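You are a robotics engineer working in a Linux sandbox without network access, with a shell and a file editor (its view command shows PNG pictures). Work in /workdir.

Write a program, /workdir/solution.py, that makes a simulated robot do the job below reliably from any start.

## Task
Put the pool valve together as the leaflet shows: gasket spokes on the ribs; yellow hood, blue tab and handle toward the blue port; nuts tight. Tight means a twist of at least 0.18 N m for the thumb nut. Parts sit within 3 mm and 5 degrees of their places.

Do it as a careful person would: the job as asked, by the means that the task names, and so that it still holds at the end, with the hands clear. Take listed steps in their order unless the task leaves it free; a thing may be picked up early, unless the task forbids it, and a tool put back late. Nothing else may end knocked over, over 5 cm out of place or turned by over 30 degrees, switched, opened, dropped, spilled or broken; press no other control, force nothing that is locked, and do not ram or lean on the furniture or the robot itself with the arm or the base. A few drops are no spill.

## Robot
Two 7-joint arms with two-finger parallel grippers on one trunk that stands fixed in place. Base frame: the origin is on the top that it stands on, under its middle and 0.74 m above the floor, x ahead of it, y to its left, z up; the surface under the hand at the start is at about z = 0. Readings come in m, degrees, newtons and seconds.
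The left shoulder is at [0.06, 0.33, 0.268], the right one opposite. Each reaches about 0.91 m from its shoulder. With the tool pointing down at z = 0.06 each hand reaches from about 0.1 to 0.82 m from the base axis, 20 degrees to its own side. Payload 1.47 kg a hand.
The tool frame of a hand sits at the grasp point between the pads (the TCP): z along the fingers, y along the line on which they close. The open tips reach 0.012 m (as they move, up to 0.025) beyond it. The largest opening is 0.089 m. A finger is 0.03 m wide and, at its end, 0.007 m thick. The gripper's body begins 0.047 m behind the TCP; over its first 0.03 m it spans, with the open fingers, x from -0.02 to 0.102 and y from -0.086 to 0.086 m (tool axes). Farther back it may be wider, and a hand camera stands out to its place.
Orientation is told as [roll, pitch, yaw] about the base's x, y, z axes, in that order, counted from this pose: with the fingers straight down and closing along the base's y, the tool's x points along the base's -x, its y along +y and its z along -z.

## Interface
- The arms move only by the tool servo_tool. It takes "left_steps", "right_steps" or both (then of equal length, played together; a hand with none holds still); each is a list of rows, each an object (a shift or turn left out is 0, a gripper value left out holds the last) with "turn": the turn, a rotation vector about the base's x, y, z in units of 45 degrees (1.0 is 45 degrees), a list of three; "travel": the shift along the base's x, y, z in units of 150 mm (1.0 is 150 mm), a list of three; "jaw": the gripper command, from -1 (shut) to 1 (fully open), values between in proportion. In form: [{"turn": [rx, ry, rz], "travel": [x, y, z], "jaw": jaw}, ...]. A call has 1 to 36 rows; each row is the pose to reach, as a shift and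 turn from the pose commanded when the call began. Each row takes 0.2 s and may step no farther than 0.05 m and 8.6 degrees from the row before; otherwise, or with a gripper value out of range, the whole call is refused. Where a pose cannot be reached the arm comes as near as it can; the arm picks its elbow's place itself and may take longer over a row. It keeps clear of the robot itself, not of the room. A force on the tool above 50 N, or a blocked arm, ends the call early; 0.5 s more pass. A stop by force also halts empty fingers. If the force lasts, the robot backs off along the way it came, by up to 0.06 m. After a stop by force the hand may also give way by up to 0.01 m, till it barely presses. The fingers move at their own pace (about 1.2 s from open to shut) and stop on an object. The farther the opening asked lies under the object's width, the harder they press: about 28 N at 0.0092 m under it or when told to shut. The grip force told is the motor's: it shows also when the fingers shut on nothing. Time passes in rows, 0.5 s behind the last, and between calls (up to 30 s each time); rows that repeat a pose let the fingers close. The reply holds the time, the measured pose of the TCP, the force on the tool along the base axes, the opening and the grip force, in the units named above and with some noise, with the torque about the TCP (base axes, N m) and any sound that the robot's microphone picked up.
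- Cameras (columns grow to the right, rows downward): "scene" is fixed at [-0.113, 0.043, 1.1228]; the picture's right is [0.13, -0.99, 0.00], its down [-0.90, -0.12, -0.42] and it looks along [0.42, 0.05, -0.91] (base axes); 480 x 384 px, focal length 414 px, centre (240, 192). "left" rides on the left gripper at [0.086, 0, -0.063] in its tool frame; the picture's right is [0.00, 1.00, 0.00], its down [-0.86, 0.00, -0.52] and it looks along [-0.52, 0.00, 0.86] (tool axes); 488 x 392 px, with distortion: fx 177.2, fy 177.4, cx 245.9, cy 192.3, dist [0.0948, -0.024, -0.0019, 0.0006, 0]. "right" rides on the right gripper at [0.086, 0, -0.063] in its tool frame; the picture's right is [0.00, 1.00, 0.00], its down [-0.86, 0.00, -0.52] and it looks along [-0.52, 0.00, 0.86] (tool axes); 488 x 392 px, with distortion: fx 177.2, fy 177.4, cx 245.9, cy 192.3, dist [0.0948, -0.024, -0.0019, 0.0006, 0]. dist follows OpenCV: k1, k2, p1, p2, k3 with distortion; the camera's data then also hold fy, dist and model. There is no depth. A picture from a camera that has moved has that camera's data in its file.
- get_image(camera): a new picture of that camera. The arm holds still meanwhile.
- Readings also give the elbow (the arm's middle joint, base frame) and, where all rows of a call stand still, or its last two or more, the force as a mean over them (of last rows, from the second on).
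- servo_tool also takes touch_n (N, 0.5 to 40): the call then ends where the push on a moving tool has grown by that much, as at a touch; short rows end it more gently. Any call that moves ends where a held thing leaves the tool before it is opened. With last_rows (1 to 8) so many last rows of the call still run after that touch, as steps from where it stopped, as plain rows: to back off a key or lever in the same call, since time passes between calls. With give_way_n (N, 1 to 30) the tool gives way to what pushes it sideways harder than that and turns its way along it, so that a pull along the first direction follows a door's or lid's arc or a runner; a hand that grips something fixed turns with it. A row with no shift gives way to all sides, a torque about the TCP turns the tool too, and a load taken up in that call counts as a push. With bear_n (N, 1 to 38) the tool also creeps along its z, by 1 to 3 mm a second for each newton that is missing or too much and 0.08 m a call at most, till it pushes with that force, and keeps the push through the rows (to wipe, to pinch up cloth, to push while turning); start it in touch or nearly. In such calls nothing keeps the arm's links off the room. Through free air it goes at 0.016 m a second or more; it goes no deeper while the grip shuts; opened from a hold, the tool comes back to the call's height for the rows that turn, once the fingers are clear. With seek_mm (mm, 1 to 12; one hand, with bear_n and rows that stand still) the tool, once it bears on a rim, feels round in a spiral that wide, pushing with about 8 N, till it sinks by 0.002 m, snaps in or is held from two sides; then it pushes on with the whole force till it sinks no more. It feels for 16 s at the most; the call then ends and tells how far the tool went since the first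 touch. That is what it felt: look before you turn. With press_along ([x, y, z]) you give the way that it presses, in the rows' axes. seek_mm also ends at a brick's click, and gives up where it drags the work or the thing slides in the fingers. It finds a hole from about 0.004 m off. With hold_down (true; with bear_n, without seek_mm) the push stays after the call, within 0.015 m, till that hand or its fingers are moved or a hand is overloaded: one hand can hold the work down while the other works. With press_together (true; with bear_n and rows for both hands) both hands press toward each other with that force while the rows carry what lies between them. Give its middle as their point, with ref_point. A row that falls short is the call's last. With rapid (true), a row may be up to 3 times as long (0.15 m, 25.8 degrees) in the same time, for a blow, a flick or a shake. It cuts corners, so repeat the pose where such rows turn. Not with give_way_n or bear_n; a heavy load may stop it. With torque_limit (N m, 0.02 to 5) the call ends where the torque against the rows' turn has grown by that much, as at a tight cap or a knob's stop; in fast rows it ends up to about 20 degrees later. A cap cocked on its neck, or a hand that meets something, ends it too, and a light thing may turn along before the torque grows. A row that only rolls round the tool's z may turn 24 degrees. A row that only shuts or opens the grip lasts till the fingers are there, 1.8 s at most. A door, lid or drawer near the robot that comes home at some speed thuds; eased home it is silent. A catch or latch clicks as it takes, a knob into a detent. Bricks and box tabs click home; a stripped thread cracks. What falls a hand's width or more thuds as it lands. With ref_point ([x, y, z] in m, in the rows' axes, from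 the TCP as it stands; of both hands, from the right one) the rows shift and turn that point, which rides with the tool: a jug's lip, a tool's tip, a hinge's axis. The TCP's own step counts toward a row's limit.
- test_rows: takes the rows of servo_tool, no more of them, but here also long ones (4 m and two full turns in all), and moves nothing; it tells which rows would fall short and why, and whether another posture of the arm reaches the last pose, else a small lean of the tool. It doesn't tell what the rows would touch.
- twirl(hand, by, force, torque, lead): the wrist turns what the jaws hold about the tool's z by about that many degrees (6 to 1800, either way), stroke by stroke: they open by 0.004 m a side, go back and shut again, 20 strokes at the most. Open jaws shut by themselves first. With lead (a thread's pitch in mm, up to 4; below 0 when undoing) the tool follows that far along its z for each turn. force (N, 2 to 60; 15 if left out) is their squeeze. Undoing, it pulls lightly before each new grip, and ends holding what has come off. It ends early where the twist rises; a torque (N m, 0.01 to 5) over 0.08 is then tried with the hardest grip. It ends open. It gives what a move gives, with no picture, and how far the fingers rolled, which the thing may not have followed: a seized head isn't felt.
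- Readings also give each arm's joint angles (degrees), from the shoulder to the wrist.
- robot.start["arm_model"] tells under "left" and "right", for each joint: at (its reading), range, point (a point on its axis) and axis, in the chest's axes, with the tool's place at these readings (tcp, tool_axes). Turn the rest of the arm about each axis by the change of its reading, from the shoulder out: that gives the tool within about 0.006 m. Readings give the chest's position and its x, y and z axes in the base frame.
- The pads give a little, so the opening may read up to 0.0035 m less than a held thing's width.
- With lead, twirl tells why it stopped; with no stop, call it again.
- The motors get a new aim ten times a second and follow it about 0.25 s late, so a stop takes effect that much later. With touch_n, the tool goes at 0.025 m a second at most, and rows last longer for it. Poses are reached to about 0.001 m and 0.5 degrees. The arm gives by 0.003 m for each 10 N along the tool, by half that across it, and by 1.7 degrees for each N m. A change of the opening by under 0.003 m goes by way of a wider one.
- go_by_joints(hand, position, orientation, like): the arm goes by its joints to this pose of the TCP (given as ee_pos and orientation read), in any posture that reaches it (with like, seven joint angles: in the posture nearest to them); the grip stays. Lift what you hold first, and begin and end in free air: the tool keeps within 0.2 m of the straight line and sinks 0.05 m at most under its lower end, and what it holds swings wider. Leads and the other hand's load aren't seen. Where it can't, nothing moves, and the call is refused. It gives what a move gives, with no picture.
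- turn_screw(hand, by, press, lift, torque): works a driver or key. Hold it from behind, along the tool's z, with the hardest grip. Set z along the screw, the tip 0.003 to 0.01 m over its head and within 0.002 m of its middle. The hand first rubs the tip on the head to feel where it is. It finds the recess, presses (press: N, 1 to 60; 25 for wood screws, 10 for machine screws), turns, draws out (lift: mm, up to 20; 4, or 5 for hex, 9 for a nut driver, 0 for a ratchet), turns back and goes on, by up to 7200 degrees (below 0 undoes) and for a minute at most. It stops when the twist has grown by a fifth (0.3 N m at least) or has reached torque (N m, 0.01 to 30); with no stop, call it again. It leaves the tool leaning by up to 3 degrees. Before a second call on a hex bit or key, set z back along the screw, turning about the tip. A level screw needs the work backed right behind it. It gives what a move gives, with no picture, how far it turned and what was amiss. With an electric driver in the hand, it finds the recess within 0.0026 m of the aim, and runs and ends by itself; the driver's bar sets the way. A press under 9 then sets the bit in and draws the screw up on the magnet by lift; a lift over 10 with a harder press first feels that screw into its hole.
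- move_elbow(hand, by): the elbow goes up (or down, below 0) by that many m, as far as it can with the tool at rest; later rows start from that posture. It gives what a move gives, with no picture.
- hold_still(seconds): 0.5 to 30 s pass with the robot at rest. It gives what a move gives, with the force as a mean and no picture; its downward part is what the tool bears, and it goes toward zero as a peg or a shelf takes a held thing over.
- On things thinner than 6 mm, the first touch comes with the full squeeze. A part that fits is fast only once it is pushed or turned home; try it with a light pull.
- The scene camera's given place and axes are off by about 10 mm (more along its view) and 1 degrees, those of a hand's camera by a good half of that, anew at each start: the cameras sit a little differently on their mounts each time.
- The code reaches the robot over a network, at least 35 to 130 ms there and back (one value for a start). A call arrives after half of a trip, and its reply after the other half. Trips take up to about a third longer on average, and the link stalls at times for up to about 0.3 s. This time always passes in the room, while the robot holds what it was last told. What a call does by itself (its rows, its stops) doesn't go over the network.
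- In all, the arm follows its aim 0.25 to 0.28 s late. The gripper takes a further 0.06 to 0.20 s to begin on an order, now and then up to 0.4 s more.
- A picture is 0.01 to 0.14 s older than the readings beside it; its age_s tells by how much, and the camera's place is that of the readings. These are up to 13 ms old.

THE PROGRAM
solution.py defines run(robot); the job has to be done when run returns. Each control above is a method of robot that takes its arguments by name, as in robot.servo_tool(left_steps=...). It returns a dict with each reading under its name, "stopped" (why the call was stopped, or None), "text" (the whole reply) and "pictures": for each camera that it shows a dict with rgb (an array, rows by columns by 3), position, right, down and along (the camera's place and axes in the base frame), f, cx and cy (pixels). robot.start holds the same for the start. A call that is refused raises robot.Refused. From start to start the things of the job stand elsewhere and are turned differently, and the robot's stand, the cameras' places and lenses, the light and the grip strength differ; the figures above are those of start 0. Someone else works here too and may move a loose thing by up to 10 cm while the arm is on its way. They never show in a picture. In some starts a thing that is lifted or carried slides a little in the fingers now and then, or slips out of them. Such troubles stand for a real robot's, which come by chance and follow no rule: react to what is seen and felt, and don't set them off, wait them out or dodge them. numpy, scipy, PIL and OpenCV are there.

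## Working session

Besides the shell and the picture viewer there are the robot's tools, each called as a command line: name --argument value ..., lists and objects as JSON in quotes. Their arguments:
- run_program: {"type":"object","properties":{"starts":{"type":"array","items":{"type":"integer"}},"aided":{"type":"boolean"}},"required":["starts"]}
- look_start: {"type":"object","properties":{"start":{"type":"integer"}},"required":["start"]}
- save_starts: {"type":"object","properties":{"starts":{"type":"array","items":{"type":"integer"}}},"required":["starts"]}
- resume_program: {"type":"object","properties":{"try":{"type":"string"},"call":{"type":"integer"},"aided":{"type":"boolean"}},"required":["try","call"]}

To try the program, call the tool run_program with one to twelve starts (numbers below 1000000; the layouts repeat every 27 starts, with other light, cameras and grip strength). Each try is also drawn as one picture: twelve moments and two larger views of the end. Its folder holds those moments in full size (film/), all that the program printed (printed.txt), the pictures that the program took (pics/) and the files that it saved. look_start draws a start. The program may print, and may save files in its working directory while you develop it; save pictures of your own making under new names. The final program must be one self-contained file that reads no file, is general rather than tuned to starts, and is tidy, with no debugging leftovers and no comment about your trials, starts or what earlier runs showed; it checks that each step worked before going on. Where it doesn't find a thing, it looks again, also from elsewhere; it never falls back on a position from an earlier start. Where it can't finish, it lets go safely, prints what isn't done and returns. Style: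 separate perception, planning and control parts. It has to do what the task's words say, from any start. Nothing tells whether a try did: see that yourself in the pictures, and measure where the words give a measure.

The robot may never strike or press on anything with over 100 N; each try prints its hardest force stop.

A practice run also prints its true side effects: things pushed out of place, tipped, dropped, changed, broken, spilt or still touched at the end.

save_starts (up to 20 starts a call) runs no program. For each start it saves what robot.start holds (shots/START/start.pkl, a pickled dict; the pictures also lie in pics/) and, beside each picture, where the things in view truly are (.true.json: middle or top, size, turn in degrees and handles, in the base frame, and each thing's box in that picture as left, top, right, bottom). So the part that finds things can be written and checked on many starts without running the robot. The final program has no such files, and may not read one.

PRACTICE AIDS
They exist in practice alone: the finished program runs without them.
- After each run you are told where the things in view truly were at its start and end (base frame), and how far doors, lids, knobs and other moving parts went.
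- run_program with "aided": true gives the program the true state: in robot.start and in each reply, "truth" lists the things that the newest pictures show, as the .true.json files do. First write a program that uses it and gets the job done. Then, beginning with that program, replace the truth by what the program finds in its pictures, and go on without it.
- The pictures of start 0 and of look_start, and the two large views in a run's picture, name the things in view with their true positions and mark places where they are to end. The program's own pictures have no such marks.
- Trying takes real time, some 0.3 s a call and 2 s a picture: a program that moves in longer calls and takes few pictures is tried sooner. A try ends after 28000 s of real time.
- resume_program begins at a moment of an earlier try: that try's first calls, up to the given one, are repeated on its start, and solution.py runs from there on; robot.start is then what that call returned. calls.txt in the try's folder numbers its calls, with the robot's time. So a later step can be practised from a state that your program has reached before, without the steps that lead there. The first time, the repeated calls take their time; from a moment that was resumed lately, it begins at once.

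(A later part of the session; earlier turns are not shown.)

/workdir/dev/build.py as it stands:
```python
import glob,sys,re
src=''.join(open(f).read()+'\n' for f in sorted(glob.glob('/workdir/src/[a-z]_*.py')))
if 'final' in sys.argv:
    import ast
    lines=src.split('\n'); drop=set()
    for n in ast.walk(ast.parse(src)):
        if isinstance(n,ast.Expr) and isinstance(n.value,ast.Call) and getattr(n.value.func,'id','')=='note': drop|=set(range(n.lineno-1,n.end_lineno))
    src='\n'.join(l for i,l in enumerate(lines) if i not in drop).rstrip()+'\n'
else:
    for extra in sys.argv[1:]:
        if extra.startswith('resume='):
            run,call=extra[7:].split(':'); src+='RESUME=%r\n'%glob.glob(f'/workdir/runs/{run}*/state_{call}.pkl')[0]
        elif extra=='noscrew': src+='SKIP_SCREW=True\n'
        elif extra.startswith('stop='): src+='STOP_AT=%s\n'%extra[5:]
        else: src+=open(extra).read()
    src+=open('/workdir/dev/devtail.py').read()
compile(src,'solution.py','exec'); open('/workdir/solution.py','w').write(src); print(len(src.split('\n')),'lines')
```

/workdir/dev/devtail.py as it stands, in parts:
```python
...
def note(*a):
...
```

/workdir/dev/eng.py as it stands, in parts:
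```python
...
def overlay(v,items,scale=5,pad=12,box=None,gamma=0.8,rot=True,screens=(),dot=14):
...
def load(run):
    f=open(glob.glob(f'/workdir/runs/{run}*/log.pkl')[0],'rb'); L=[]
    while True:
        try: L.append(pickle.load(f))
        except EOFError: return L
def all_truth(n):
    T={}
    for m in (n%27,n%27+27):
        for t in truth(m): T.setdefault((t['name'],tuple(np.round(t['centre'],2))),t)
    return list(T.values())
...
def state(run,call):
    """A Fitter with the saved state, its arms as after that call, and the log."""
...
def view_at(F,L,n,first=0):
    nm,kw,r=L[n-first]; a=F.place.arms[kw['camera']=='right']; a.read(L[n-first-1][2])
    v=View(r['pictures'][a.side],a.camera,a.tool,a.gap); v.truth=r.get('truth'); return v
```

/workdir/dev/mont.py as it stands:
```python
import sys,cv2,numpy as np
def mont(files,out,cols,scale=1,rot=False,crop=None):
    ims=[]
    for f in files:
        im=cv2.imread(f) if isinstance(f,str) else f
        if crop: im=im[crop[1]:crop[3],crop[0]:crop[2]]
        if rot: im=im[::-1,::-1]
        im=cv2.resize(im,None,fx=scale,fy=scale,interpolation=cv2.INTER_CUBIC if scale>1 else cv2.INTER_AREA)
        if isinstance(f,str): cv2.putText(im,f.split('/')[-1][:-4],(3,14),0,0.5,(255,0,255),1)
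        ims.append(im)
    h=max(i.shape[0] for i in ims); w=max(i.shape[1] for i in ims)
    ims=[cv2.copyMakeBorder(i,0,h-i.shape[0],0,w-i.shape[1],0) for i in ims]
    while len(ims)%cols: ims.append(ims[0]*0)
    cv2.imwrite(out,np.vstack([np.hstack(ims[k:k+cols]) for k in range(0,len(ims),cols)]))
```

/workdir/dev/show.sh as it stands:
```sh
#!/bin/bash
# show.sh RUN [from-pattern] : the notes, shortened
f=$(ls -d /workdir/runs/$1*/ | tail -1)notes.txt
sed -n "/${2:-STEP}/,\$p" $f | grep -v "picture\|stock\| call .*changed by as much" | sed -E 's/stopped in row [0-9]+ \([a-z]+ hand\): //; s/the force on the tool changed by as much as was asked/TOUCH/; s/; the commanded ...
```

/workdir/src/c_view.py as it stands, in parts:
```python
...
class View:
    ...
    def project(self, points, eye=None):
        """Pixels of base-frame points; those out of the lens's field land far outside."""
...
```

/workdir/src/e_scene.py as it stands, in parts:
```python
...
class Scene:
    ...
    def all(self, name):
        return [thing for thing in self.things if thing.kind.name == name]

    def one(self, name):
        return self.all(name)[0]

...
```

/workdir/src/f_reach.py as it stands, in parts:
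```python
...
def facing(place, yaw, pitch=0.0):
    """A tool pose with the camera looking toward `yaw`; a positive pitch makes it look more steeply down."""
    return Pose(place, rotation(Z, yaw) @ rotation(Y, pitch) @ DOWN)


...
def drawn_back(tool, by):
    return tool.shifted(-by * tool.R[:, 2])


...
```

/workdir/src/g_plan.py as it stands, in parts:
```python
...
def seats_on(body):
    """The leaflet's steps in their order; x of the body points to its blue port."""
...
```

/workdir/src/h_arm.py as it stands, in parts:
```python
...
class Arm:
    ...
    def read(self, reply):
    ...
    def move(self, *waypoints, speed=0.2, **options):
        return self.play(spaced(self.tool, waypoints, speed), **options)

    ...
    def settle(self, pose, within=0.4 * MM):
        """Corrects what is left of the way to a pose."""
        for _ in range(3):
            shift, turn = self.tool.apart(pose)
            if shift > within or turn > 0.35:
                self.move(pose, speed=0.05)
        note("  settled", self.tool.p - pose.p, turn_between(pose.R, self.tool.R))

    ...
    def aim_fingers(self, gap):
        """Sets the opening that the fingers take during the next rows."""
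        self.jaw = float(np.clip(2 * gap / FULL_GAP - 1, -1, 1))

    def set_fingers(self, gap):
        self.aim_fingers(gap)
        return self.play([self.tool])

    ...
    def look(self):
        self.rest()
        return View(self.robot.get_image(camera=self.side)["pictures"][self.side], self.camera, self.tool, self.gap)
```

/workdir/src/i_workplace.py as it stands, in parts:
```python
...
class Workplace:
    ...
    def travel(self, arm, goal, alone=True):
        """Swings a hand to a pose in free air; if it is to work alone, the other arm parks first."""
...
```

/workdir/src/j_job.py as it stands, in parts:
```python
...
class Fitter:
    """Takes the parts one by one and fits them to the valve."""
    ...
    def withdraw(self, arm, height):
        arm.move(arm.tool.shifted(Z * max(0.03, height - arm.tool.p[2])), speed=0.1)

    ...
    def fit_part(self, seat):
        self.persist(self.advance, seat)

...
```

```bash
cd /workdir/dev; cat > t15.py <<'E'
from eng import *
for run in ('014','015'):
  L=load(run); c=0
  for i,(n,kw,r) in enumerate(L[:420 if run=='014' else 90]):
    if isinstance(r,dict):
        c=r.get('clock',c)
        if n in('get_image','start','twirl'):
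            T=r.get('truth'); T=T['things'] if isinstance(T,dict) else T or []
            N=sorted((np.round(t['centre'],4).tolist(),t['yaw']) for t in T if t['name']=='thumb nut' and t['centre'][2]>0.09)
            if N: print(i,n,c,N,[t['centre'] for t in T if t['name']=='valve cover'])
  print(r.get('truth'))
E
python3 t15.py | cut -c1-260
```

```text
18 get_image 323.3 [([0.394, 0.047, 0.146], 69.0)] [[0.34, 0.091, 0.106]]
45 twirl 409.9 [([0.393, 0.047, 0.101], 35.0)] [[0.34, 0.091, 0.106]]
49 get_image 414.1 [([0.393, 0.047, 0.101], 35.0)] [[0.34, 0.091, 0.106]]
52 get_image 418.6 [([0.393, 0.047, 0.101], 35.0)] [[0.34, 0.091, 0.106]]
55 get_image 422.9 [([0.393, 0.047, 0.101], 35.0)] [[0.34, 0.091, 0.106]]
60 get_image 430.6 [([0.393, 0.047, 0.101], 35.0)] [[0.34, 0.091, 0.106]]
63 get_image 435.6 [([0.393, 0.047, 0.101], 35.0)] [[0.34, 0.091, 0.106]]
67 get_image 445.5 [([0.393, 0.047, 0.101], 35.0)] [[0.34, 0.091, 0.106]]
70 get_image 450.6 [([0.393, 0.047, 0.101], 35.0)] [[0.34, 0.091, 0.106]]
74 get_image 460.1 [([0.393, 0.047, 0.101], 35.0)] [[0.34, 0.091, 0.106]]
77 get_image 463.8 [([0.393, 0.047, 0.101], 35.0)] [[0.34, 0.091, 0.106]]
80 get_image 468.3 [([0.393, 0.047, 0.101], 35.0)] [[0.34, 0.091, 0.106]]
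83 get_image 473.4 [([0.393, 0.047, 0.101], 35.0)] [[0.34, 0.091, 0.106]]
86 get_image 477.4 [([0.393, 0.047, 0.101], 35.0)] [[0.34, 0.091, 0.106]]
91 get_image 483.0 [([0.393, 0.047, 0.101], 35.0)] [[0.34, 0.091, 0.106]]
94 get_image 489.1 [([0.393, 0.047, 0.101], 35.0)] [[0.34, 0.091, 0.106]]
97 get_image 494.3 [([0.393, 0.047, 0.101], 35.0)] [[0.34, 0.091, 0.106]]
102 get_image 505.4 [([0.393, 0.047, 0.101], 35.0)] [[0.34, 0.091, 0.106]]
105 get_image 510.6 [([0.393, 0.047, 0.101], 35.0)] [[0.34, 0.091, 0.106]]
108 get_image 516.8 [([0.393, 0.047, 0.101], 35.0)] [[0.34, 0.091, 0.106]]
111 get_image 521.9 [([0.393, 0.047, 0.101], 35.0)] [[0.34, 0.091, 0.106]]
114 get_image 527.2 [([0.393, 0.047, 0.101], 35.0)] [[0.34, 0.091, 0.106]]
117 get_image 530.8 [([0.393, 0.047, 0.101], 35.0)] [[0.34, 0.091, 0.106]]
120 get_image 535.3 [([0.393, 0.047, 0.101], 35.0)] [[0.34, 0.091, 0.106]]
123 get_image 540.4 [([0.393, 0.047, 0.101], 35.0)] [[0.34, 0.091, 0.106]]
126 get_image 544.3 [([0.393, 0.047, 0.101], 35.0)] [[0.34, 0.091, 0.106]]
129 get_image 549.4 [([0.393, 0.047, 0.101], 35.0)] [[0.34, 0.091, 0.106]]
132 get_image 556.0 [([0.393, 0.047, 0.101], 35.0)] [[0.34, 0.091, 0.106]]
135 get_image 561.1 [([0.393, 0.047, 0.101], 35.0)] [[0.34, 0.091, 0.106]]
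139 get_image 566.9 [([0.393, 0.047, 0.101], 35.0)] [[0.34, 0.091, 0.106]]
142 get_image 571.2 [([0.393, 0.047, 0.101], 35.0)] [[0.34, 0.091, 0.106]]
145 get_image 577.9 [([0.393, 0.047, 0.101], 35.0)] [[0.34, 0.091, 0.106]]
148 get_image 582.4 [([0.393, 0.047, 0.101], 35.0)] [[0.34, 0.091, 0.106]]
151 get_image 587.9 [([0.393, 0.047, 0.101], 35.0)] [[0.34, 0.091, 0.106]]
154 get_image 591.6 [([0.393, 0.047, 0.101], 35.0)] [[0.34, 0.091, 0.106]]
165 get_image 608.3 [([0.287, 0.153, 0.146], -110.0), ([0.393, 0.047, 0.101], 35.0)] [[0.34, 0.091, 0.106]]
189 twirl 689.9 [([0.287, 0.153, 0.101], -127.0), ([0.393, 0.047, 0.101], 35.0)] [[0.34, 0.091, 0.106]]
193 get_image 694.0 [([0.287, 0.153, 0.101], -127.0), ([0.393, 0.047, 0.101], 35.0)] [[0.34, 0.091, 0.106]]
196 get_image 698.3 [([0.287, 0.153, 0.101], -127.0), ([0.393, 0.047, 0.101], 35.0)] [[0.34, 0.091, 0.106]]
200 get_image 707.4 [([0.287, 0.153, 0.101], -127.0), ([0.393, 0.047, 0.101], 35.0)] [[0.34, 0.091, 0.106]]
203 get_image 711.7 [([0.287, 0.153, 0.101], -127.0), ([0.393, 0.047, 0.101], 35.0)] [[0.34, 0.091, 0.106]]
213 get_image 726.6 [([0.287, 0.153, 0.101], -127.0), ([0.393, 0.047, 0.101], 35.0), ([0.393, 0.153, 0.146], -154.0)] [[0.34, 0.091, 0.106]]
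240 twirl 809.2 [([0.287, 0.153, 0.101], -127.0), ([0.393, 0.047, 0.101], 35.0), ([0.393, 0.153, 0.101], 174.0)] [[0.34, 0.091, 0.106]]
244 get_image 813.3 [([0.287, 0.153, 0.101], -127.0), ([0.393, 0.047, 0.101], 35.0), ([0.393, 0.153, 0.101], 174.0)] [[0.34, 0.091, 0.106]]
247 get_image 817.6 [([0.287, 0.153, 0.101], -127.0), ([0.393, 0.047, 0.101], 35.0), ([0.393, 0.153, 0.101], 174.0)] [[0.34, 0.091, 0.106]]
250 get_image 823.8 [([0.287, 0.153, 0.101], -127.0), ([0.393, 0.047, 0.101], 35.0), ([0.393, 0.153, 0.101], 174.0)] [[0.34, 0.091, 0.106]]
253 get_image 828.9 [([0.287, 0.153, 0.101], -127.0), ([0.393, 0.047, 0.101], 35.0), ([0.393, 0.153, 0.101], 174.0)] [[0.34, 0.091, 0.106]]
266 get_image 846.8 [([0.287, 0.153, 0.101], -127.0), ([0.393, 0.047, 0.101], 35.0), ([0.393, 0.153, 0.101], 174.0)] [[0.34, 0.091, 0.106]]
269 get_image 851.9 [([0.287, 0.153, 0.101], -127.0), ([0.393, 0.047, 0.101], 35.0), ([0.393, 0.153, 0.101], 174.0)] [[0.34, 0.091, 0.106]]
272 get_image 858.0 [([0.287, 0.153, 0.101], -127.0), ([0.393, 0.047, 0.101], 35.0), ([0.393, 0.153, 0.101], 174.0)] [[0.34, 0.091, 0.106]]
278 get_image 868.5 [([0.287, 0.153, 0.101], -127.0), ([0.393, 0.047, 0.101], 35.0), ([0.393, 0.153, 0.101], 174.0)] [[0.34, 0.091, 0.106]]
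281 get_image 873.6 [([0.287, 0.153, 0.101], -127.0), ([0.393, 0.047, 0.101], 35.0), ([0.393, 0.153, 0.101], 174.0)] [[0.34, 0.091, 0.106]]
287 get_image 882.1 [([0.287, 0.153, 0.101], -127.0), ([0.393, 0.047, 0.101], 35.0), ([0.393, 0.153, 0.101], 174.0)] [[0.34, 0.091, 0.106]]
290 get_image 887.1 [([0.287, 0.153, 0.101], -127.0), ([0.393, 0.047, 0.101], 35.0), ([0.393, 0.153, 0.101], 174.0)] [[0.34, 0.091, 0.106]]
294 get_image 896.7 [([0.287, 0.153, 0.101], -127.0), ([0.393, 0.047, 0.101], 35.0), ([0.393, 0.153, 0.101], 174.0)] [[0.34, 0.091, 0.106]]
297 get_image 901.8 [([0.287, 0.153, 0.101], -127.0), ([0.393, 0.047, 0.101], 35.0), ([0.393, 0.153, 0.101], 174.0)] [[0.34, 0.091, 0.106]]
300 get_image 906.8 [([0.287, 0.153, 0.101], -127.0), ([0.393, 0.047, 0.101], 35.0), ([0.393, 0.153, 0.101], 174.0)] [[0.34, 0.091, 0.106]]
303 get_image 910.5 [([0.287, 0.153, 0.101], -127.0), ([0.393, 0.047, 0.101], 35.0), ([0.393, 0.153, 0.101], 174.0)] [[0.34, 0.091, 0.106]]
306 get_image 914.7 [([0.287, 0.153, 0.101], -127.0), ([0.393, 0.047, 0.101], 35.0), ([0.393, 0.153, 0.101], 174.0)] [[0.34, 0.091, 0.106]]
309 get_image 919.8 [([0.287, 0.153, 0.101], -127.0), ([0.393, 0.047, 0.101], 35.0), ([0.393, 0.153, 0.101], 174.0)] [[0.34, 0.091, 0.106]]
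312 get_image 925.3 [([0.287, 0.153, 0.101], -127.0), ([0.393, 0.047, 0.101], 35.0), ([0.393, 0.153, 0.101], 174.0)] [[0.34, 0.091, 0.106]]
315 get_image 930.4 [([0.287, 0.153, 0.101], -127.0), ([0.393, 0.047, 0.101], 35.0), ([0.393, 0.153, 0.101], 174.0)] [[0.34, 0.091, 0.106]]
321 get_image 941.7 [([0.287, 0.153, 0.101], -127.0), ([0.393, 0.047, 0.101], 35.0), ([0.393, 0.153, 0.101], 174.0)] [[0.34, 0.091, 0.106]]
324 get_image 946.8 [([0.287, 0.153, 0.101], -127.0), ([0.393, 0.047, 0.101], 35.0), ([0.393, 0.153, 0.101], 174.0)] [[0.34, 0.091, 0.106]]
327 get_image 955.0 [([0.287, 0.153, 0.101], -127.0), ([0.393, 0.047, 0.101], 35.0), ([0.393, 0.153, 0.101], 174.0)] [[0.34, 0.091, 0.106]]
330 get_image 960.2 [([0.287, 0.153, 0.101], -127.0), ([0.393, 0.047, 0.101], 35.0), ([0.393, 0.153, 0.101], 174.0)] [[0.34, 0.091, 0.106]]
333 get_image 966.6 [([0.287, 0.153, 0.101], -127.0), ([0.393, 0.047, 0.101], 35.0), ([0.393, 0.153, 0.101], 174.0)] [[0.34, 0.091, 0.106]]
336 get_image 971.6 [([0.287, 0.153, 0.101], -127.0), ([0.393, 0.047, 0.101], 35.0), ([0.393, 0.153, 0.101], 174.0)] [[0.34, 0.091, 0.106]]
339 get_image 976.6 [([0.287, 0.153, 0.101], -127.0), ([0.393, 0.047, 0.101], 35.0), ([0.393, 0.153, 0.101], 174.0)] [[0.34, 0.091, 0.106]]
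342 get_image 980.4 [([0.287, 0.153, 0.101], -127.0), ([0.393, 0.047, 0.101], 35.0), ([0.393, 0.153, 0.101], 174.0)] [[0.34, 0.091, 0.106]]
345 get_image 985.1 [([0.287, 0.153, 0.101], -127.0), ([0.393, 0.047, 0.101], 35.0), ([0.393, 0.153, 0.101], 174.0)] [[0.34, 0.091, 0.106]]
348 get_image 991.0 [([0.287, 0.153, 0.101], -127.0), ([0.393, 0.047, 0.101], 35.0), ([0.393, 0.153, 0.101], 174.0)] [[0.34, 0.091, 0.106]]
351 get_image 995.8 [([0.287, 0.153, 0.101], -127.0), ([0.393, 0.047, 0.101], 35.0), ([0.393, 0.153, 0.101], 174.0)] [[0.34, 0.091, 0.106]]
356 get_image 1001.5 [([0.287, 0.153, 0.101], -127.0), ([0.393, 0.047, 0.101], 35.0), ([0.393, 0.153, 0.101], 174.0)] [[0.34, 0.091, 0.106]]
360 get_image 1008.6 [([0.287, 0.153, 0.101], -127.0), ([0.393, 0.047, 0.101], 35.0), ([0.393, 0.153, 0.101], 174.0)] [[0.34, 0.091, 0.106]]
363 get_image 1011.9 [([0.287, 0.153, 0.101], -127.0), ([0.393, 0.047, 0.101], 35.0), ([0.393, 0.153, 0.101], 174.0)] [[0.34, 0.091, 0.106]]
374 get_image 1031.7 [([0.287, 0.153, 0.101], -127.0), ([0.393, 0.047, 0.101], 35.0), ([0.393, 0.153, 0.101], 174.0)] [[0.34, 0.091, 0.106]]
377 get_image 1036.3 [([0.287, 0.153, 0.101], -127.0), ([0.393, 0.047, 0.101], 35.0), ([0.393, 0.153, 0.101], 174.0)] [[0.34, 0.091, 0.106]]
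387 get_image 1060.7 [([0.287, 0.153, 0.101], -127.0), ([0.393, 0.047, 0.101], 35.0), ([0.393, 0.153, 0.101], 174.0)] [[0.34, 0.091, 0.106]]
390 get_image 1065.8 [([0.287, 0.153, 0.101], -127.0), ([0.393, 0.047, 0.101], 35.0), ([0.393, 0.153, 0.101], 174.0)] [[0.34, 0.091, 0.106]]
394 get_image 1074.8 [([0.287, 0.153, 0.101], -127.0), ([0.393, 0.047, 0.101], 35.0), ([0.393, 0.153, 0.101], 174.0)] [[0.34, 0.091, 0.106]]
397 get_image 1079.9 [([0.287, 0.153, 0.101], -127.0), ([0.393, 0.047, 0.101], 35.0), ([0.393, 0.153, 0.101], 174.0)] [[0.34, 0.091, 0.106]]
403 get_image 1090.1 [([0.287, 0.153, 0.101], -127.0), ([0.393, 0.047, 0.101], 35.0), ([0.393, 0.153, 0.101], 174.0)] [[0.34, 0.091, 0.106]]
406 get_image 1095.4 [([0.287, 0.153, 0.101], -127.0), ([0.393, 0.047, 0.101], 35.0), ([0.393, 0.153, 0.101], 174.0)] [[0.34, 0.091, 0.106]]
409 get_image 1100.6 [([0.287, 0.153, 0.101], -127.0), ([0.393, 0.047, 0.101], 35.0), ([0.393, 0.153, 0.101], 174.0)] [[0.34, 0.091, 0.106]]
412 get_image 1104.2 [([0.287, 0.153, 0.101], -127.0), ([0.393, 0.047, 0.101], 35.0), ([0.393, 0.153, 0.101], 174.0)] [[0.34, 0.091, 0.106]]
415 get_image 1108.5 [([0.287, 0.153, 0.101], -127.0), ([0.393, 0.047, 0.101], 35.0), ([0.393, 0.153, 0.101], 174.0)] [[0.34, 0.091, 0.106]]
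418 get_image 1113.5 [([0.287, 0.153, 0.101], -127.0), ([0.393, 0.047, 0.101], 35.0), ([0.393, 0.153, 0.101], 174.0)] [[0.34, 0.091, 0.106]]
[{'name': 'valve rotor', 'centre': [0.34, 0.1, 0.097], 'size': [0.11, 0.11, 0.106], 'yaw': -90.0, 'tilt': 0, 'foot_top_z': [0.044, 0.15]}, {'name': 'valve spring', 'centre': [0.341, 0.099, 0.096], 'size': [0.031, 0.031, 0.024], 'yaw': 30.0, 'tilt': 0, 'foot_to
0 start 807.9 [([0.287, 0.153, 0.101], -130.0), ([0.393, 0.047, 0.101], 44.0)] [[0.34, 0.091, 0.106]]
3 get_image 813.8 [([0.287, 0.153, 0.101], -130.0), ([0.393, 0.047, 0.101], 44.0)] [[0.34, 0.091, 0.106]]
6 get_image 818.1 [([0.287, 0.153, 0.101], -130.0), ([0.393, 0.047, 0.101], 44.0)] [[0.34, 0.091, 0.106]]
16 get_image 833.3 [([0.287, 0.047, 0.144], -8.0), ([0.287, 0.153, 0.101], -130.0), ([0.393, 0.047, 0.101], 44.0)] [[0.34, 0.091, 0.106]]
43 twirl 915.5 [([0.287, 0.047, 0.101], -39.0), ([0.287, 0.153, 0.101], -130.0), ([0.393, 0.047, 0.101], 44.0)] [[0.34, 0.091, 0.106]]
47 get_image 919.6 [([0.287, 0.047, 0.101], -39.0), ([0.287, 0.153, 0.101], -130.0), ([0.393, 0.047, 0.101], 44.0)] [[0.34, 0.091, 0.106]]
55 twirl 945.4 [([0.287, 0.047, 0.101], -39.0), ([0.287, 0.153, 0.101], -130.0), ([0.393, 0.047, 0.101], 37.0)] [[0.34, 0.091, 0.106]]
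62 twirl 967.6 [([0.287, 0.047, 0.101], -39.0), ([0.287, 0.153, 0.101], -135.0), ([0.393, 0.047, 0.101], 37.0)] [[0.34, 0.091, 0.106]]
69 twirl 1002.8 [([0.287, 0.047, 0.101], -39.0), ([0.287, 0.153, 0.101], -135.0), ([0.393, 0.047, 0.101], 37.0)] [[0.34, 0.091, 0.106]]
70 twirl 1030.9 [([0.287, 0.047, 0.101], -39.0), ([0.287, 0.153, 0.101], -135.0), ([0.393, 0.047, 0.101], 37.0)] [[0.34, 0.091, 0.106]]
71 twirl 1094.7 [([0.287, 0.047, 0.101], -39.0), ([0.287, 0.153, 0.101], -135.0), ([0.393, 0.047, 0.101], 37.0)] [[0.34, 0.091, 0.106]]
72 twirl 1151.5 [([0.287, 0.047, 0.101], -39.0), ([0.287, 0.153, 0.101], -135.0), ([0.393, 0.047, 0.101], 37.0)] [[0.34, 0.091, 0.106]]
78 twirl 1186.3 [([0.287, 0.047, 0.101], -39.0), ([0.287, 0.153, 0.101], -135.0), ([0.393, 0.047, 0.101], 37.0)] [[0.34, 0.091, 0.106]]
79 twirl 1212.1 [([0.287, 0.047, 0.101], -39.0), ([0.287, 0.153, 0.101], -135.0), ([0.393, 0.047, 0.101], 37.0)] [[0.34, 0.091, 0.106]]
80 twirl 1238.7 [([0.287, 0.047, 0.101], -39.0), ([0.287, 0.153, 0.101], -135.0), ([0.393, 0.047, 0.101], 37.0)] [[0.34, 0.091, 0.106]]
81 twirl 1265.9 [([0.287, 0.047, 0.101], -39.0), ([0.287, 0.153, 0.101], -135.0), ([0.393, 0.047, 0.101], 37.0)] [[0.34, 0.091, 0.106]]
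89 twirl 1303.7 [([0.287, 0.047, 0.101], -39.0), ([0.287, 0.153, 0.101], -135.0), ([0.393, 0.047, 0.101], 37.0)] [[0.34, 0.091, 0.106]]
[{'name': 'valve rotor', 'centre': [0.34, 0.1, 0.097], 'size': [0.11, 0.11, 0.106], 'yaw': -90.0, 'tilt': 0, 'foot_top_z': [0.044, 0.15]}, {'name': 'valve cover', 'centre': [0.34, 0.091, 0.106], 'size': [0.192, 0.176, 0.041], 'yaw': -90.0, 'tilt': 0, 'foot_top
```

```bash
cd /workdir; cat > /tmp/x_torque.py <<'E'

def _experiment(self):
    seats = seats_on(self.scene.one("body").pose)
    seat = seats[5]; arm = self.arms[1]
    place = seat.pose((0, 0, 0.03)); tool = facing(place, -120)
    arm.aim_fingers(0.04); self.place.travel(arm, drawn_back(tool, 0.04)); arm.look(); arm.move(tool, touch_n=4); arm.settle(tool)
    arm.set_fingers(0.0)
    def yaw(r):
        T = r.get('truth') or []; T = T.get('things', []) if isinstance(T, dict) else T
        return [t['yaw'] for t in T if t['name'] == 'thumb nut' and np.linalg.norm(np.subtract(t['centre'], place)) < 0.04]
    for i in range(26):
        r = self.robot.servo_tool(right_steps=[{"turn": [0, 0, -3 / 45], "jaw": -1}] * 3); arm.read(r)
        note('torque', i, round(arm.tool.yaw, 1), arm.torque, yaw(r), arm.gap, r['right_gripper_force'], r['stopped'])
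        if abs(arm.torque[2]) > 0.9: break
    arm.set_fingers(0.04); self.withdraw(arm, 0.2)
    for t in self.scene.all('nut'):
        if not t.placed: t.pose = seats[8].pose; t.placed = True
    for seat in seats[9:]: self.fit_part(seat)
Fitter.assemble = _experiment
E
python3 dev/build.py resume=014_start0:425 /tmp/x_torque.py
```

```text
2015 lines
```

resume_program --try "014_start0" --call 425 --aided true

```text
start 0: the program ran to its end; ended at 1156 s after 233 calls; force stops 0; side effects: none; picture: runs/016_start0/film.png
truly, at the start (base frame, m): spoked gasket middle [0.263, 0.294, 0.016], turned -37.0 degrees; thrust washer middle [0.22, 0.024, 0.003], turned 65.0 degrees; valve spring middle [0.468, 0.414, 0.012], turned 89.0 degrees; valve cover middle [0.236, -0.152, 0.021], turned 110.0 degrees; valve handle middle [0.47, 0.216, 0.013], turned -53.0 degrees; handle pin middle [0.429, -0.166, 0.018], turned -118.0 degrees; thumb nut middle [0.409, -0.441, 0.009], turned -94.0 degrees; thumb nut middle [0.525, -0.242, 0.009], turned 28.0 degrees; thumb nut middle [0.442, -0.358, 0.009], turned 146.0 degrees; thumb nut middle [0.291, -0.344, 0.009], turned -170.0 degrees; leaflet middle [0.676, 0.046, 0.133], turned -86.0 degrees; pin holder middle [0.429, -0.166, 0.009], turned -118.0 degrees; handle rest middle [0.48, -0.074, 0.017], turned -90.0 degrees
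truly, at the end (base frame, m): valve rotor middle [0.34, 0.1, 0.097], turned -90.0 degrees; valve cover middle [0.34, 0.091, 0.106], turned -90.0 degrees; valve handle middle [0.34, 0.054, 0.123], turned -90.0 degrees; handle pin middle [0.429, -0.166, 0.018], turned -118.0 degrees; thumb nut middle [0.409, -0.441, 0.009], turned -94.0 degrees; thumb nut middle [0.393, 0.047, 0.101], turned 38.0 degrees; thumb nut middle [0.447, -0.367, 0.009], turned 19.0 degrees; thumb nut middle [0.287, 0.153, 0.101], turned -130.0 degrees; pin holder middle [0.429, -0.166, 0.009], turned -118.0 degrees; handle rest middle [0.48, -0.074, 0.017], turned -90.0 degrees; rotor rest middle [0.301, 0.486, 0.011], turned -89.0 degrees; gasket rest middle [0.303, 0.317, 0.006], turned -112.0 degrees; leaflet middle [0.676, 0.046, 0.133], turned -86.0 degrees
Setback: the fingers missed the pin.
Setback: the fingers missed the pin.
Setback: the fingers missed the pin.
Setback: the fingers missed the pin.
Setback: the fingers missed the pin.
Setback: the fingers missed the pin.
Setback: the fingers missed the pin.
Setback: the fingers missed the pin.
Setback: the fingers missed the pin.
Setback: the fingers missed the pin.
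Stopped: too many setbacks. Not done: find the valve and its parts.
END clock 1156 real 473
```

```bash
cd /workdir; W=220 dev/show.sh 016 travel | head -100
```

```text
 812.7 travel right (393.2 47.0 162.5 y60.0 t180.0) [0.0014 0.3317] [164. -28. -107. 114. -32. 61. 11.] [49. 10. -0. 116. 0. 54. -11.] 
 818.6 settled [-0.0008 0.0001 -0.0006] [-0.2232 0.013 0.2002] 
 821.3 torque 0 57.7 [-0.02 -0.11 0.28] [44.0] 0.0253 27.7 
 822.5 torque 1 54.3 [0.04 -0.04 0.2 ] [44.0] 0.0255 27.7 
 823.7 torque 2 51.2 [0.09 0.04 0.14] [44.0] 0.0255 27.8 
 825.0 torque 3 48.4 [0.08 0.01 0.1 ] [43.0] 0.0259 27.7 
 826.2 torque 4 45.2 [0.01 0.04 0.14] [43.0] 0.0259 28 
 827.4 torque 5 42.2 [0.07 -0.02 0.06] [43.0] 0.0259 27.8 
 828.6 torque 6 39.4 [-0.04 -0.08 0.09] [43.0] 0.0259 27.9 
 829.9 torque 7 36 [0.03 -0.01 0.02] [43.0] 0.0256 28.1 
 831.1 torque 8 33 [0.02 -0.03 -0.05] [43.0] 0.0256 27.7 
 832.3 torque 9 30 [0.07 0.05 -0.06] [43.0] 0.025 27.8 
 833.5 torque 10 27.2 [-0.04 -0.05 -0.09] [43.0] 0.0249 27.9 
 834.7 torque 11 23.6 [-0.06 -0.02 -0.08] [43.0] 0.0246 27.8 
 836.0 torque 12 21.4 [0.06 0.12 0.11] [43.0] 0.0242 27 
 837.2 torque 13 18.7 [0. 0.08 0.22] [43.0] 0.0242 27.3 
 838.4 torque 14 15.8 [0.18 -0.05 0.37] [41.0] 0.0244 28.4 
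 839.6 torque 15 12.8 [-0.04 -0.04 0.31] [39.0] 0.0244 28.1 
 840.8 torque 16 9.6 [-0.16 0.01 0.24] [38.0] 0.0248 28.3 
 842.0 torque 17 6.7 [-0.16 0.03 0.23] [38.0] 0.0253 27.8 
 843.3 torque 18 3.7 [0.06 0.03 0.2 ] [38.0] 0.0257 27.7 
 844.5 torque 19 0.3 [0.1 0.02 0.24] [38.0] 0.0257 28.2 
 845.7 torque 20 -2.8 [0.08 0.05 0.14] [38.0] 0.0261 28.2 
 846.9 torque 21 -5.7 [-0.14 -0.03 0.12] [38.0] 0.0261 28 
 848.1 torque 22 -8.7 [-0.02 0.05 0.09] [38.0] 0.0261 27.7 
 849.4 torque 23 -11.8 [-0.01 -0.05 0.09] [38.0] 0.0261 27.5 
 850.6 torque 24 -14.8 [-0.03 -0.01 0.01] [38.0] 0.026 27.5 
 851.8 torque 25 -17.8 [-0.08 0.03 -0.04] [38.0] 0.026 28 
 854.7 STEP 9 handle after call 461 
 854.7 choose handle (439.2 250.9 11.8 y-52.8 t89.4) to_other_hand 4.167 right (449.8 217.3 28.7 y127.2 t179.2) | err [0.3 0.3 -1.7] true y-53 t90
 864.7 travel right (450.9 217.3 108.7 y47.2 t179.2) [0.0012 0.1291] [54. 48. -0. 66. 1. 67. 7.] [54. 48. 0. 66. 1. 67. 7.] 
 865.8 track handle 0.9203 (438.4 250.3 10.2 y-53.0 t91.6) 1 | err [-0.6 -0.3 -2.6] true y-53 t90
 868.9 travel right (446.6 215.5 97.0 y127.0 t178.4) [0.0003 0.3638] [46. 47. 14. 71. -13. 62. -66.] [55. 46. -0. 72. -1. 61. -72.] 
 870.0 track handle 0.8929 (439.4 250.8 12.2 y-53.1 t89.6) 2 | err [0.3 0.1 -1.1] true y-53 t90
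 877.1 settled [0.0001 -0.0002 0.0002] [-0.4621 0.0331 0.1262] 
 878.2 at grip [0.4381 0.012 0.0778] 
 879.6 clasp handle 0.0232 0.0215 [-0.07 -0.12 0.13] 
 886.5 travel right (426.9 -4.2 151.1 y0.1 t135.0) [0.0018 0.38 ] [14. 3. 17. 136. 71. 39. -27.] [31. -3. -1. 136. 66. 42. -20.] 
 887.6 regard handle (463.5 -0.1 128.7 y179.2 t46.1) 0.5253 [2.57 -0.72 0.08] [-0.85 2.97 -1.54] | err [-0.6 0.8 -1.6] true y179 t46
 887.6 loose handle (463.9 -0.5 129.1 y179.0 t46.3) 0.5346 [2.98 -0.68 -0.48] [-1.03 3.21 -1.57] | err [-0.2 0.4 -1.4] true y179 t46
 893.1 travel left (464.7 71.1 197.5 y-0.8 t133.9) [0.0007 0.15 ] [14. -2. 3. 135. 63. 50. -28.] [19. -3. -1. 135. 63. 50. -28.] 
 895.4 regard handle (464.3 -1.1 129.7 y179.0 t45.7) 0.531 [0.79 -0.12 -1.37] [0.4528 0.1384 -0.0638] | err [0.2 -0.1 -0.7] true y179 t46
 895.4 loose handle (464.3 -1.1 129.7 y179.0 t45.6) 0.5338 [0.81 -0.12 -1.37] [0.4919 0.1479 -0.0681] | err [0.2 -0.1 -0.7] true y179 t46
 902.8 settled [-0. 0.0006 0.0004] [-0.0305 -0.0844 -0.0028] 
 904.0 at grip [0.1231 -0.532 0.349 ] 
 905.5 clasp handle 0.0251 0.0244 [0.22 0.46 -0.03] 
 910.9 travel right (301.6 -394.7 300.0 y-15.0 t175.0) [0.0016 0.3236] [-20. -52. 3. 147. 3. 80. -3.] [-15. -51. -0. 146. 0. 80. -0.] 
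 914.9 travel left (340.2 104.4 210.5 y90.0 t179.5) [0.0006 0.3094] [10. -22. 26. 140. 11. 61. 119.] [39. -20. -0. 140. 0. 60. 128.] 
 916.0 regard handle (339.8 99.7 180.3 y-90.2 t1.0) 0.588 [-0.3007 -0.2944 0.4631] [-0.35 -1.01 0. ] | err [-0.4 0.3 0.1] true y-90 t0
 916.0 loose handle (339.8 100.3 180.3 y-90.1 t0.7) 0.6136 [0.3158 -0.2445 0.4341] [-0.4976 0.3347 -0.1638] | err [-0.2 1. -1. ] true y-90 t0
 918.5 settled [0.0001 0.0003 0.0001] [0.1857 0.2734 0.0315] 
 920.4 insert [-0.0797 -0.453 0.2707] [-0.4144 -0.2264 0.0239] [-0.9 2.9 2.5] 
 925.8 INSPECT handle 1.074 (339.6 102.0 128.4 y-90.0 t1.4) 2.876 1.406 | err [-0.4 1.8 0.4] true y-90 t0
 925.8 STEP 10 pin after call 508 
 925.8 choose pin (422.9 -162.0 17.1 y62.1 t88.7) to_seat 5.871 right (408.3 -154.3 38.8 y-27.9 t178.7) | err [0.8 0.3 -0.8] true y-118 t90
 930.2 travel left (185.1 546.5 300.0 y60.0 t175.0) [0.001 0.3056] [-18. -59. -26. 145. -24. 87. 28.] [-60. -51. -0. 146. -0. 80. -0.] 
 933.0 travel right (406.7 -153.5 118.8 y52.1 t178.7) [0.0025 0.3564] [6. -6. 22. 143. 1. 42. -26.] [27. -6. 0. 144. -2. 42. -24.] 
 934.1 track pin 0.7563 (422.9 -161.4 17.8 y58.3 t89.5) 1 | err [0.6 0.5 -0.2] true y-118 t90
 937.4 travel right (408.7 -152.6 109.7 y-31.7 t179.5) [0.0009 0.2639] [1. -5. 26. 143. 3. 40. 57.] [27. -4. 0. 143. -1. 41. 59.] 
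 938.5 track pin 0.7295 (422.8 -161.9 16.6 y61.3 t89.9) 2 | err [0.7 0.4 -1.4] true y-118 t90
 943.5 settled [0.0002 0.0002 0.0002] [0.3092 0.1481 0.0329] 
 944.8 at grip [0.84 0.46 4.07] TOUCH 
 947.6 SETBACK the fingers missed the pin 
 950.7 choose pin (422.8 -161.9 16.6 y61.3 t89.9) to_seat 7.267 right (408.8 -154.2 38.6 y-28.7 t179.9) | err [0.7 0.4 -1.4] true y-118 t90
 953.7 travel right (408.7 -154.1 118.6 y51.3 t179.9) [0.0008 0.1338] [10. -5. 17. 143. 2. 43. -26.] [27. -5. -0. 143. -0. 43. -24.] 
 954.8 track pin 0.6848 (422.9 -161.2 17.9 y56.5 t89.4) 1 | err [0.4 0.5 0. ] true y-118 t90
 958.1 travel right (408.9 -151.8 109.9 y-33.5 t179.4) [0.001 0.1864] [6. -4. 22. 143. 2. 40. 60.] [27. -4. 0. 143. -1. 41. 61.] 
 959.2 track pin 0.695 (422.5 -162.0 16.3 y62.1 t89.5) 2 | err [0.4 0.4 -1.6] true y-118 t90
 966.1 settled [-0.0003 -0.0002 0.0003] [0.0235 -0.1689 -0.0593] 
 967.4 at grip [-0.3312 0.5956 -0.5997] 
 968.6 clasp pin 0.0239 0.016 [0.01 -0.12 0.16] 
 971.6 SETBACK the fingers missed the pin 
 974.7 choose pin (422.5 -162.0 16.3 y62.1 t89.5) to_seat 8.671 right (408.2 -154.4 38.3 y-27.9 t179.5) | err [0.4 0.4 -1.6] true y-118 t90
 977.6 travel right (407.7 -154.1 118.3 y52.1 t179.5) [0.0011 0.3836] [13. -5. 14. 143. 1. 42. -26.] [27. -6. 0. 143. -1. 42. -25.] 
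 978.8 track pin 0.7204 (422.9 -161.3 17.6 y57.9 t89.6) 1 | err [0.5 0.5 -0.4] true y-118 t90
 982.1 travel right (408.9 -152.5 109.5 y-32.1 t179.6) [0.0004 0.3512] [9. -4. 18. 143. 1. 41. 59.] [27. -4. 0. 143. -0. 41. 60.] 
 983.2 track pin 0.7159 (422.8 -161.7 16.4 y61.6 t89.8) 2 | err [0.7 0.6 -1.6] true y-118 t90
 990.7 settled [-0.0007 0.0009 0.0007] [0.0112 0.0207 0.0217] 
 991.8 at grip [-0.0821 -0.6486 -0.2449] 
 993.0 clasp pin 0.0239 0.016 [-0.32 0.03 0.06] 
 996.1 SETBACK the fingers missed the pin 
 999.0 choose pin (422.8 -161.7 16.4 y61.6 t89.8) to_seat 10.26 right (408.7 -154.1 38.4 y-28.4 t179.8) | err [0.7 0.6 -1.6] true y-118 t90
1002.0 travel right (408.4 -153.9 118.4 y51.6 t179.8) [0.0009 0.3703] [17. -5. 10. 142. 1. 43. -26.] [27. -5. 0. 143. -0. 42. -24.] 
1003.1 track pin 0.7781 (422.7 -161.7 17.6 y58.2 t90.0) 1 | err [0.3 0.2 -0.4] true y-118 t90
1006.4 travel right (409.1 -153.3 109.7 y-31.8 t180.0) [0.0011 0.223 ] [12. -4. 14. 143. 2. 41. 58.] [27. -4. -0. 143. -0. 41. 59.] 
1007.5 track pin 0.7236 (422.6 -162.2 16.4 y60.9 t89.6) 2 | err [0.4 -0. -1.6] true y-118 t90
1014.9 settled [-0.0006 0.0002 0.0001] [-0.1584 0.1265 -0.071 ] 
1016.2 at grip [0.01 -0.53 4.14] TOUCH 
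1019.0 SETBACK the fingers missed the pin 
1022.1 choose pin (422.6 -162.2 16.4 y60.9 t89.6) to_seat 11.73 right (408.5 -154.4 38.4 y-29.1 t179.6) | err [0.4 -0. -1.6] true y-118 t90
1025.0 travel right (408.0 -154.1 118.4 y50.9 t179.6) [0.001 0.3228] [19. -6. 8. 143. 1. 43. -24.] [27. -6. 0. 143. -1. 42. -24.] 
1026.2 track pin 0.682 (418.6 -167.2 7.6 y60.3 t98.1) 1 | err [-3.7 -4. -11.5] true y-118 t90
1029.3 travel right (416.1 -165.7 101.0 y-29.7 t171.9) [0.0007 0.1125] [15. 0. 7. 139. 9. 46. 45.] [22. 0. -0. 139. 9. 46. 45.] 
1030.4 track pin 0.6948 (422.1 -162.5 16.6 y61.2 t89.1) 2 | err [-0.1 0.8 -1.3] true y-118 t90
1038.4 settled [-0.0007 0. -0.0003] [-0.172 0.3098 -0.0231] 
1039.7 at grip [0.12 0.72 4.29] TOUCH 
1042.9 SETBACK the fingers missed the pin 
1046.0 choose pin (422.1 -162.5 16.6 y61.2 t89.1) to_seat 13.12 right (407.8 -154.6 38.4 y-28.8 t179.1) | err [-0.1 0.8 -1.3] true y-118 t90
1048.9 travel right (406.7 -154.0 118.4 y51.2 t179.1) [0.0013 0.3981] [23. -6. 4. 143. -1. 42. -24.] [27. -6. 0. 143. -1. 42. -23.] 
1050.0 track pin 0.7138 (422.1 -162.1 17.3 y58.3 t89.9) 1 | err [-0.2 0.8 -0.7] true y-118 t90
```

View /workdir/runs/016_start0/film.png

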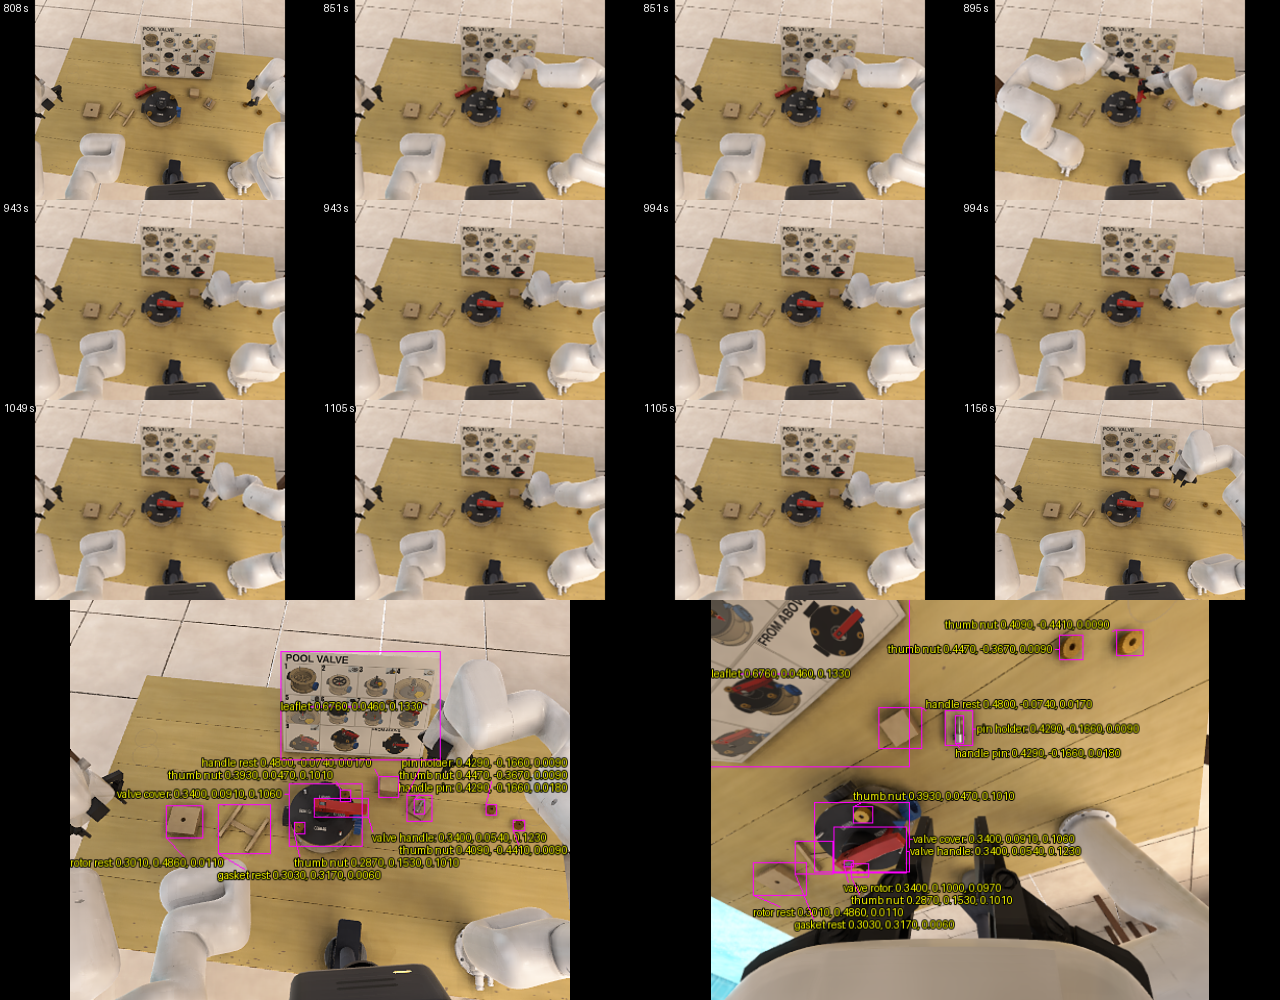

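```bash
cd /workdir/dev; cat > t16.py <<'E'
from eng import *
F,L=state('016',508)
ims=[]
idx=[i for i,(n,kw,r) in enumerate(L) if n=='get_image' and i>508-425][:4]
for i in idx:
    v=view_at(F,L,i+425,425)
    c=v.project(np.array([0.429,-0.166,0.012])); b=[int(c[0]-45),int(c[1]-45),int(c[0]+45),int(c[1]+45)]
    ims.append(overlay(v,[],7,box=b))
    T=v.truth; T=T['things'] if isinstance(T,dict) else T
print([t for t in T if 'pin' in t['name']])
mont(ims,'/tmp/a.png',2,1.0)
for n in range(27): print(n,[(t['name'][:10],t['centre'],t['size'],t['yaw'],t['tilt']) for t in all_truth(n) if 'pin' in t['name']])
E
python3 t16.py
```

```text
[{'name': 'handle pin', 'centre': [0.429, -0.166, 0.018], 'size': [0.016, 0.016, 0.047], 'yaw': -118.0, 'tilt': 90, 'foot_top_z': [0.01, 0.026]}, {'name': 'pin holder', 'centre': [0.429, -0.166, 0.009], 'size': [0.05, 0.06, 0.018], 'yaw': -118.0, 'tilt': 0, 'foot_top_z': [0.0, 0.018]}]
0 [('handle pin', [0.429, -0.166, 0.018], [0.016, 0.016, 0.047], -118.0, 90), ('pin holder', [0.429, -0.166, 0.009], [0.05, 0.06, 0.018], -118.0, 0)]
1 [('handle pin', [0.467, -0.371, 0.018], [0.016, 0.016, 0.047], -69.0, 90), ('pin holder', [0.467, -0.371, 0.009], [0.05, 0.06, 0.018], -69.0, 0)]
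2 [('handle pin', [0.319, -0.271, 0.018], [0.016, 0.016, 0.047], -59.0, 90), ('pin holder', [0.319, -0.271, 0.009], [0.05, 0.06, 0.018], -59.0, 0)]
3 [('handle pin', [0.543, -0.468, 0.018], [0.016, 0.016, 0.047], -70.0, 90), ('pin holder', [0.543, -0.468, 0.009], [0.05, 0.06, 0.018], -70.0, 0)]
4 [('handle pin', [0.37, -0.038, 0.018], [0.016, 0.016, 0.047], -120.0, 90), ('pin holder', [0.37, -0.038, 0.009], [0.05, 0.06, 0.018], -120.0, 0)]
5 [('handle pin', [0.452, -0.113, 0.018], [0.016, 0.016, 0.047], -104.0, 90), ('pin holder', [0.452, -0.113, 0.009], [0.05, 0.06, 0.018], -104.0, 0)]
6 [('handle pin', [0.42, -0.188, 0.018], [0.016, 0.016, 0.047], -109.0, 90), ('pin holder', [0.42, -0.188, 0.009], [0.05, 0.06, 0.018], -109.0, 0)]
7 [('handle pin', [0.466, -0.513, 0.018], [0.016, 0.016, 0.047], -111.0, 90)]
8 [('handle pin', [0.485, -0.252, 0.018], [0.016, 0.016, 0.047], -69.0, 90), ('pin holder', [0.485, -0.252, 0.009], [0.05, 0.06, 0.018], -69.0, 0)]
9 [('handle pin', [0.386, -0.262, 0.018], [0.016, 0.016, 0.047], -101.0, 90), ('pin holder', [0.386, -0.262, 0.009], [0.05, 0.06, 0.018], -101.0, 0)]
10 [('handle pin', [0.421, -0.383, 0.018], [0.016, 0.016, 0.047], -94.0, 90), ('pin holder', [0.421, -0.383, 0.009], [0.05, 0.06, 0.018], -94.0, 0)]
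11 [('handle pin', [0.392, -0.525, 0.018], [0.016, 0.016, 0.047], -81.0, 90), ('pin holder', [0.392, -0.525, 0.009], [0.05, 0.06, 0.018], -81.0, 0)]
12 [('handle pin', [0.492, -0.241, 0.018], [0.016, 0.016, 0.047], -106.0, 90), ('pin holder', [0.492, -0.241, 0.009], [0.05, 0.06, 0.018], -106.0, 0)]
13 [('handle pin', [0.531, -0.164, 0.018], [0.016, 0.016, 0.047], -75.0, 90), ('pin holder', [0.531, -0.164, 0.009], [0.05, 0.06, 0.018], -75.0, 0)]
14 [('handle pin', [0.38, -0.11, 0.018], [0.016, 0.016, 0.047], -103.0, 90), ('pin holder', [0.38, -0.11, 0.009], [0.05, 0.06, 0.018], -103.0, 0)]
15 [('handle pin', [0.394, -0.297, 0.018], [0.016, 0.016, 0.047], -109.0, 90), ('pin holder', [0.394, -0.297, 0.009], [0.05, 0.06, 0.018], -109.0, 0)]
16 [('handle pin', [0.442, -0.265, 0.018], [0.016, 0.016, 0.047], -71.0, 90), ('pin holder', [0.442, -0.265, 0.009], [0.05, 0.06, 0.018], -71.0, 0)]
17 [('handle pin', [0.556, -0.15, 0.018], [0.016, 0.016, 0.047], -69.0, 90), ('pin holder', [0.556, -0.15, 0.009], [0.05, 0.06, 0.018], -69.0, 0)]
18 [('handle pin', [0.449, -0.247, 0.018], [0.016, 0.016, 0.047], -126.0, 90), ('pin holder', [0.449, -0.247, 0.009], [0.05, 0.06, 0.018], -126.0, 0)]
19 [('handle pin', [0.372, -0.204, 0.018], [0.016, 0.016, 0.047], -101.0, 90), ('pin holder', [0.372, -0.204, 0.009], [0.05, 0.06, 0.018], -101.0, 0)]
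20 [('handle pin', [0.512, -0.093, 0.018], [0.016, 0.016, 0.047], -111.0, 90), ('pin holder', [0.512, -0.093, 0.009], [0.05, 0.06, 0.018], -111.0, 0)]
21 [('handle pin', [0.418, -0.217, 0.018], [0.016, 0.016, 0.047], -107.0, 90), ('pin holder', [0.418, -0.217, 0.009], [0.05, 0.06, 0.018], -107.0, 0)]
22 [('handle pin', [0.453, -0.319, 0.018], [0.016, 0.016, 0.047], -66.0, 90), ('pin holder', [0.453, -0.319, 0.009], [0.05, 0.06, 0.018], -66.0, 0)]
23 [('handle pin', [0.395, -0.401, 0.018], [0.016, 0.016, 0.047], -107.0, 90), ('pin holder', [0.395, -0.401, 0.009], [0.05, 0.06, 0.018], -107.0, 0)]
24 [('handle pin', [0.5, -0.27, 0.018], [0.016, 0.016, 0.047], -94.0, 90), ('pin holder', [0.5, -0.27, 0.009], [0.05, 0.06, 0.018], -94.0, 0)]
25 [('handle pin', [0.441, -0.441, 0.018], [0.016, 0.016, 0.047], -80.0, 90)]
26 [('handle pin', [0.346, -0.333, 0.018], [0.016, 0.016, 0.047], -64.0, 90), ('pin holder', [0.346, -0.333, 0.009], [0.05, 0.06, 0.018], -64.0, 0)]
```

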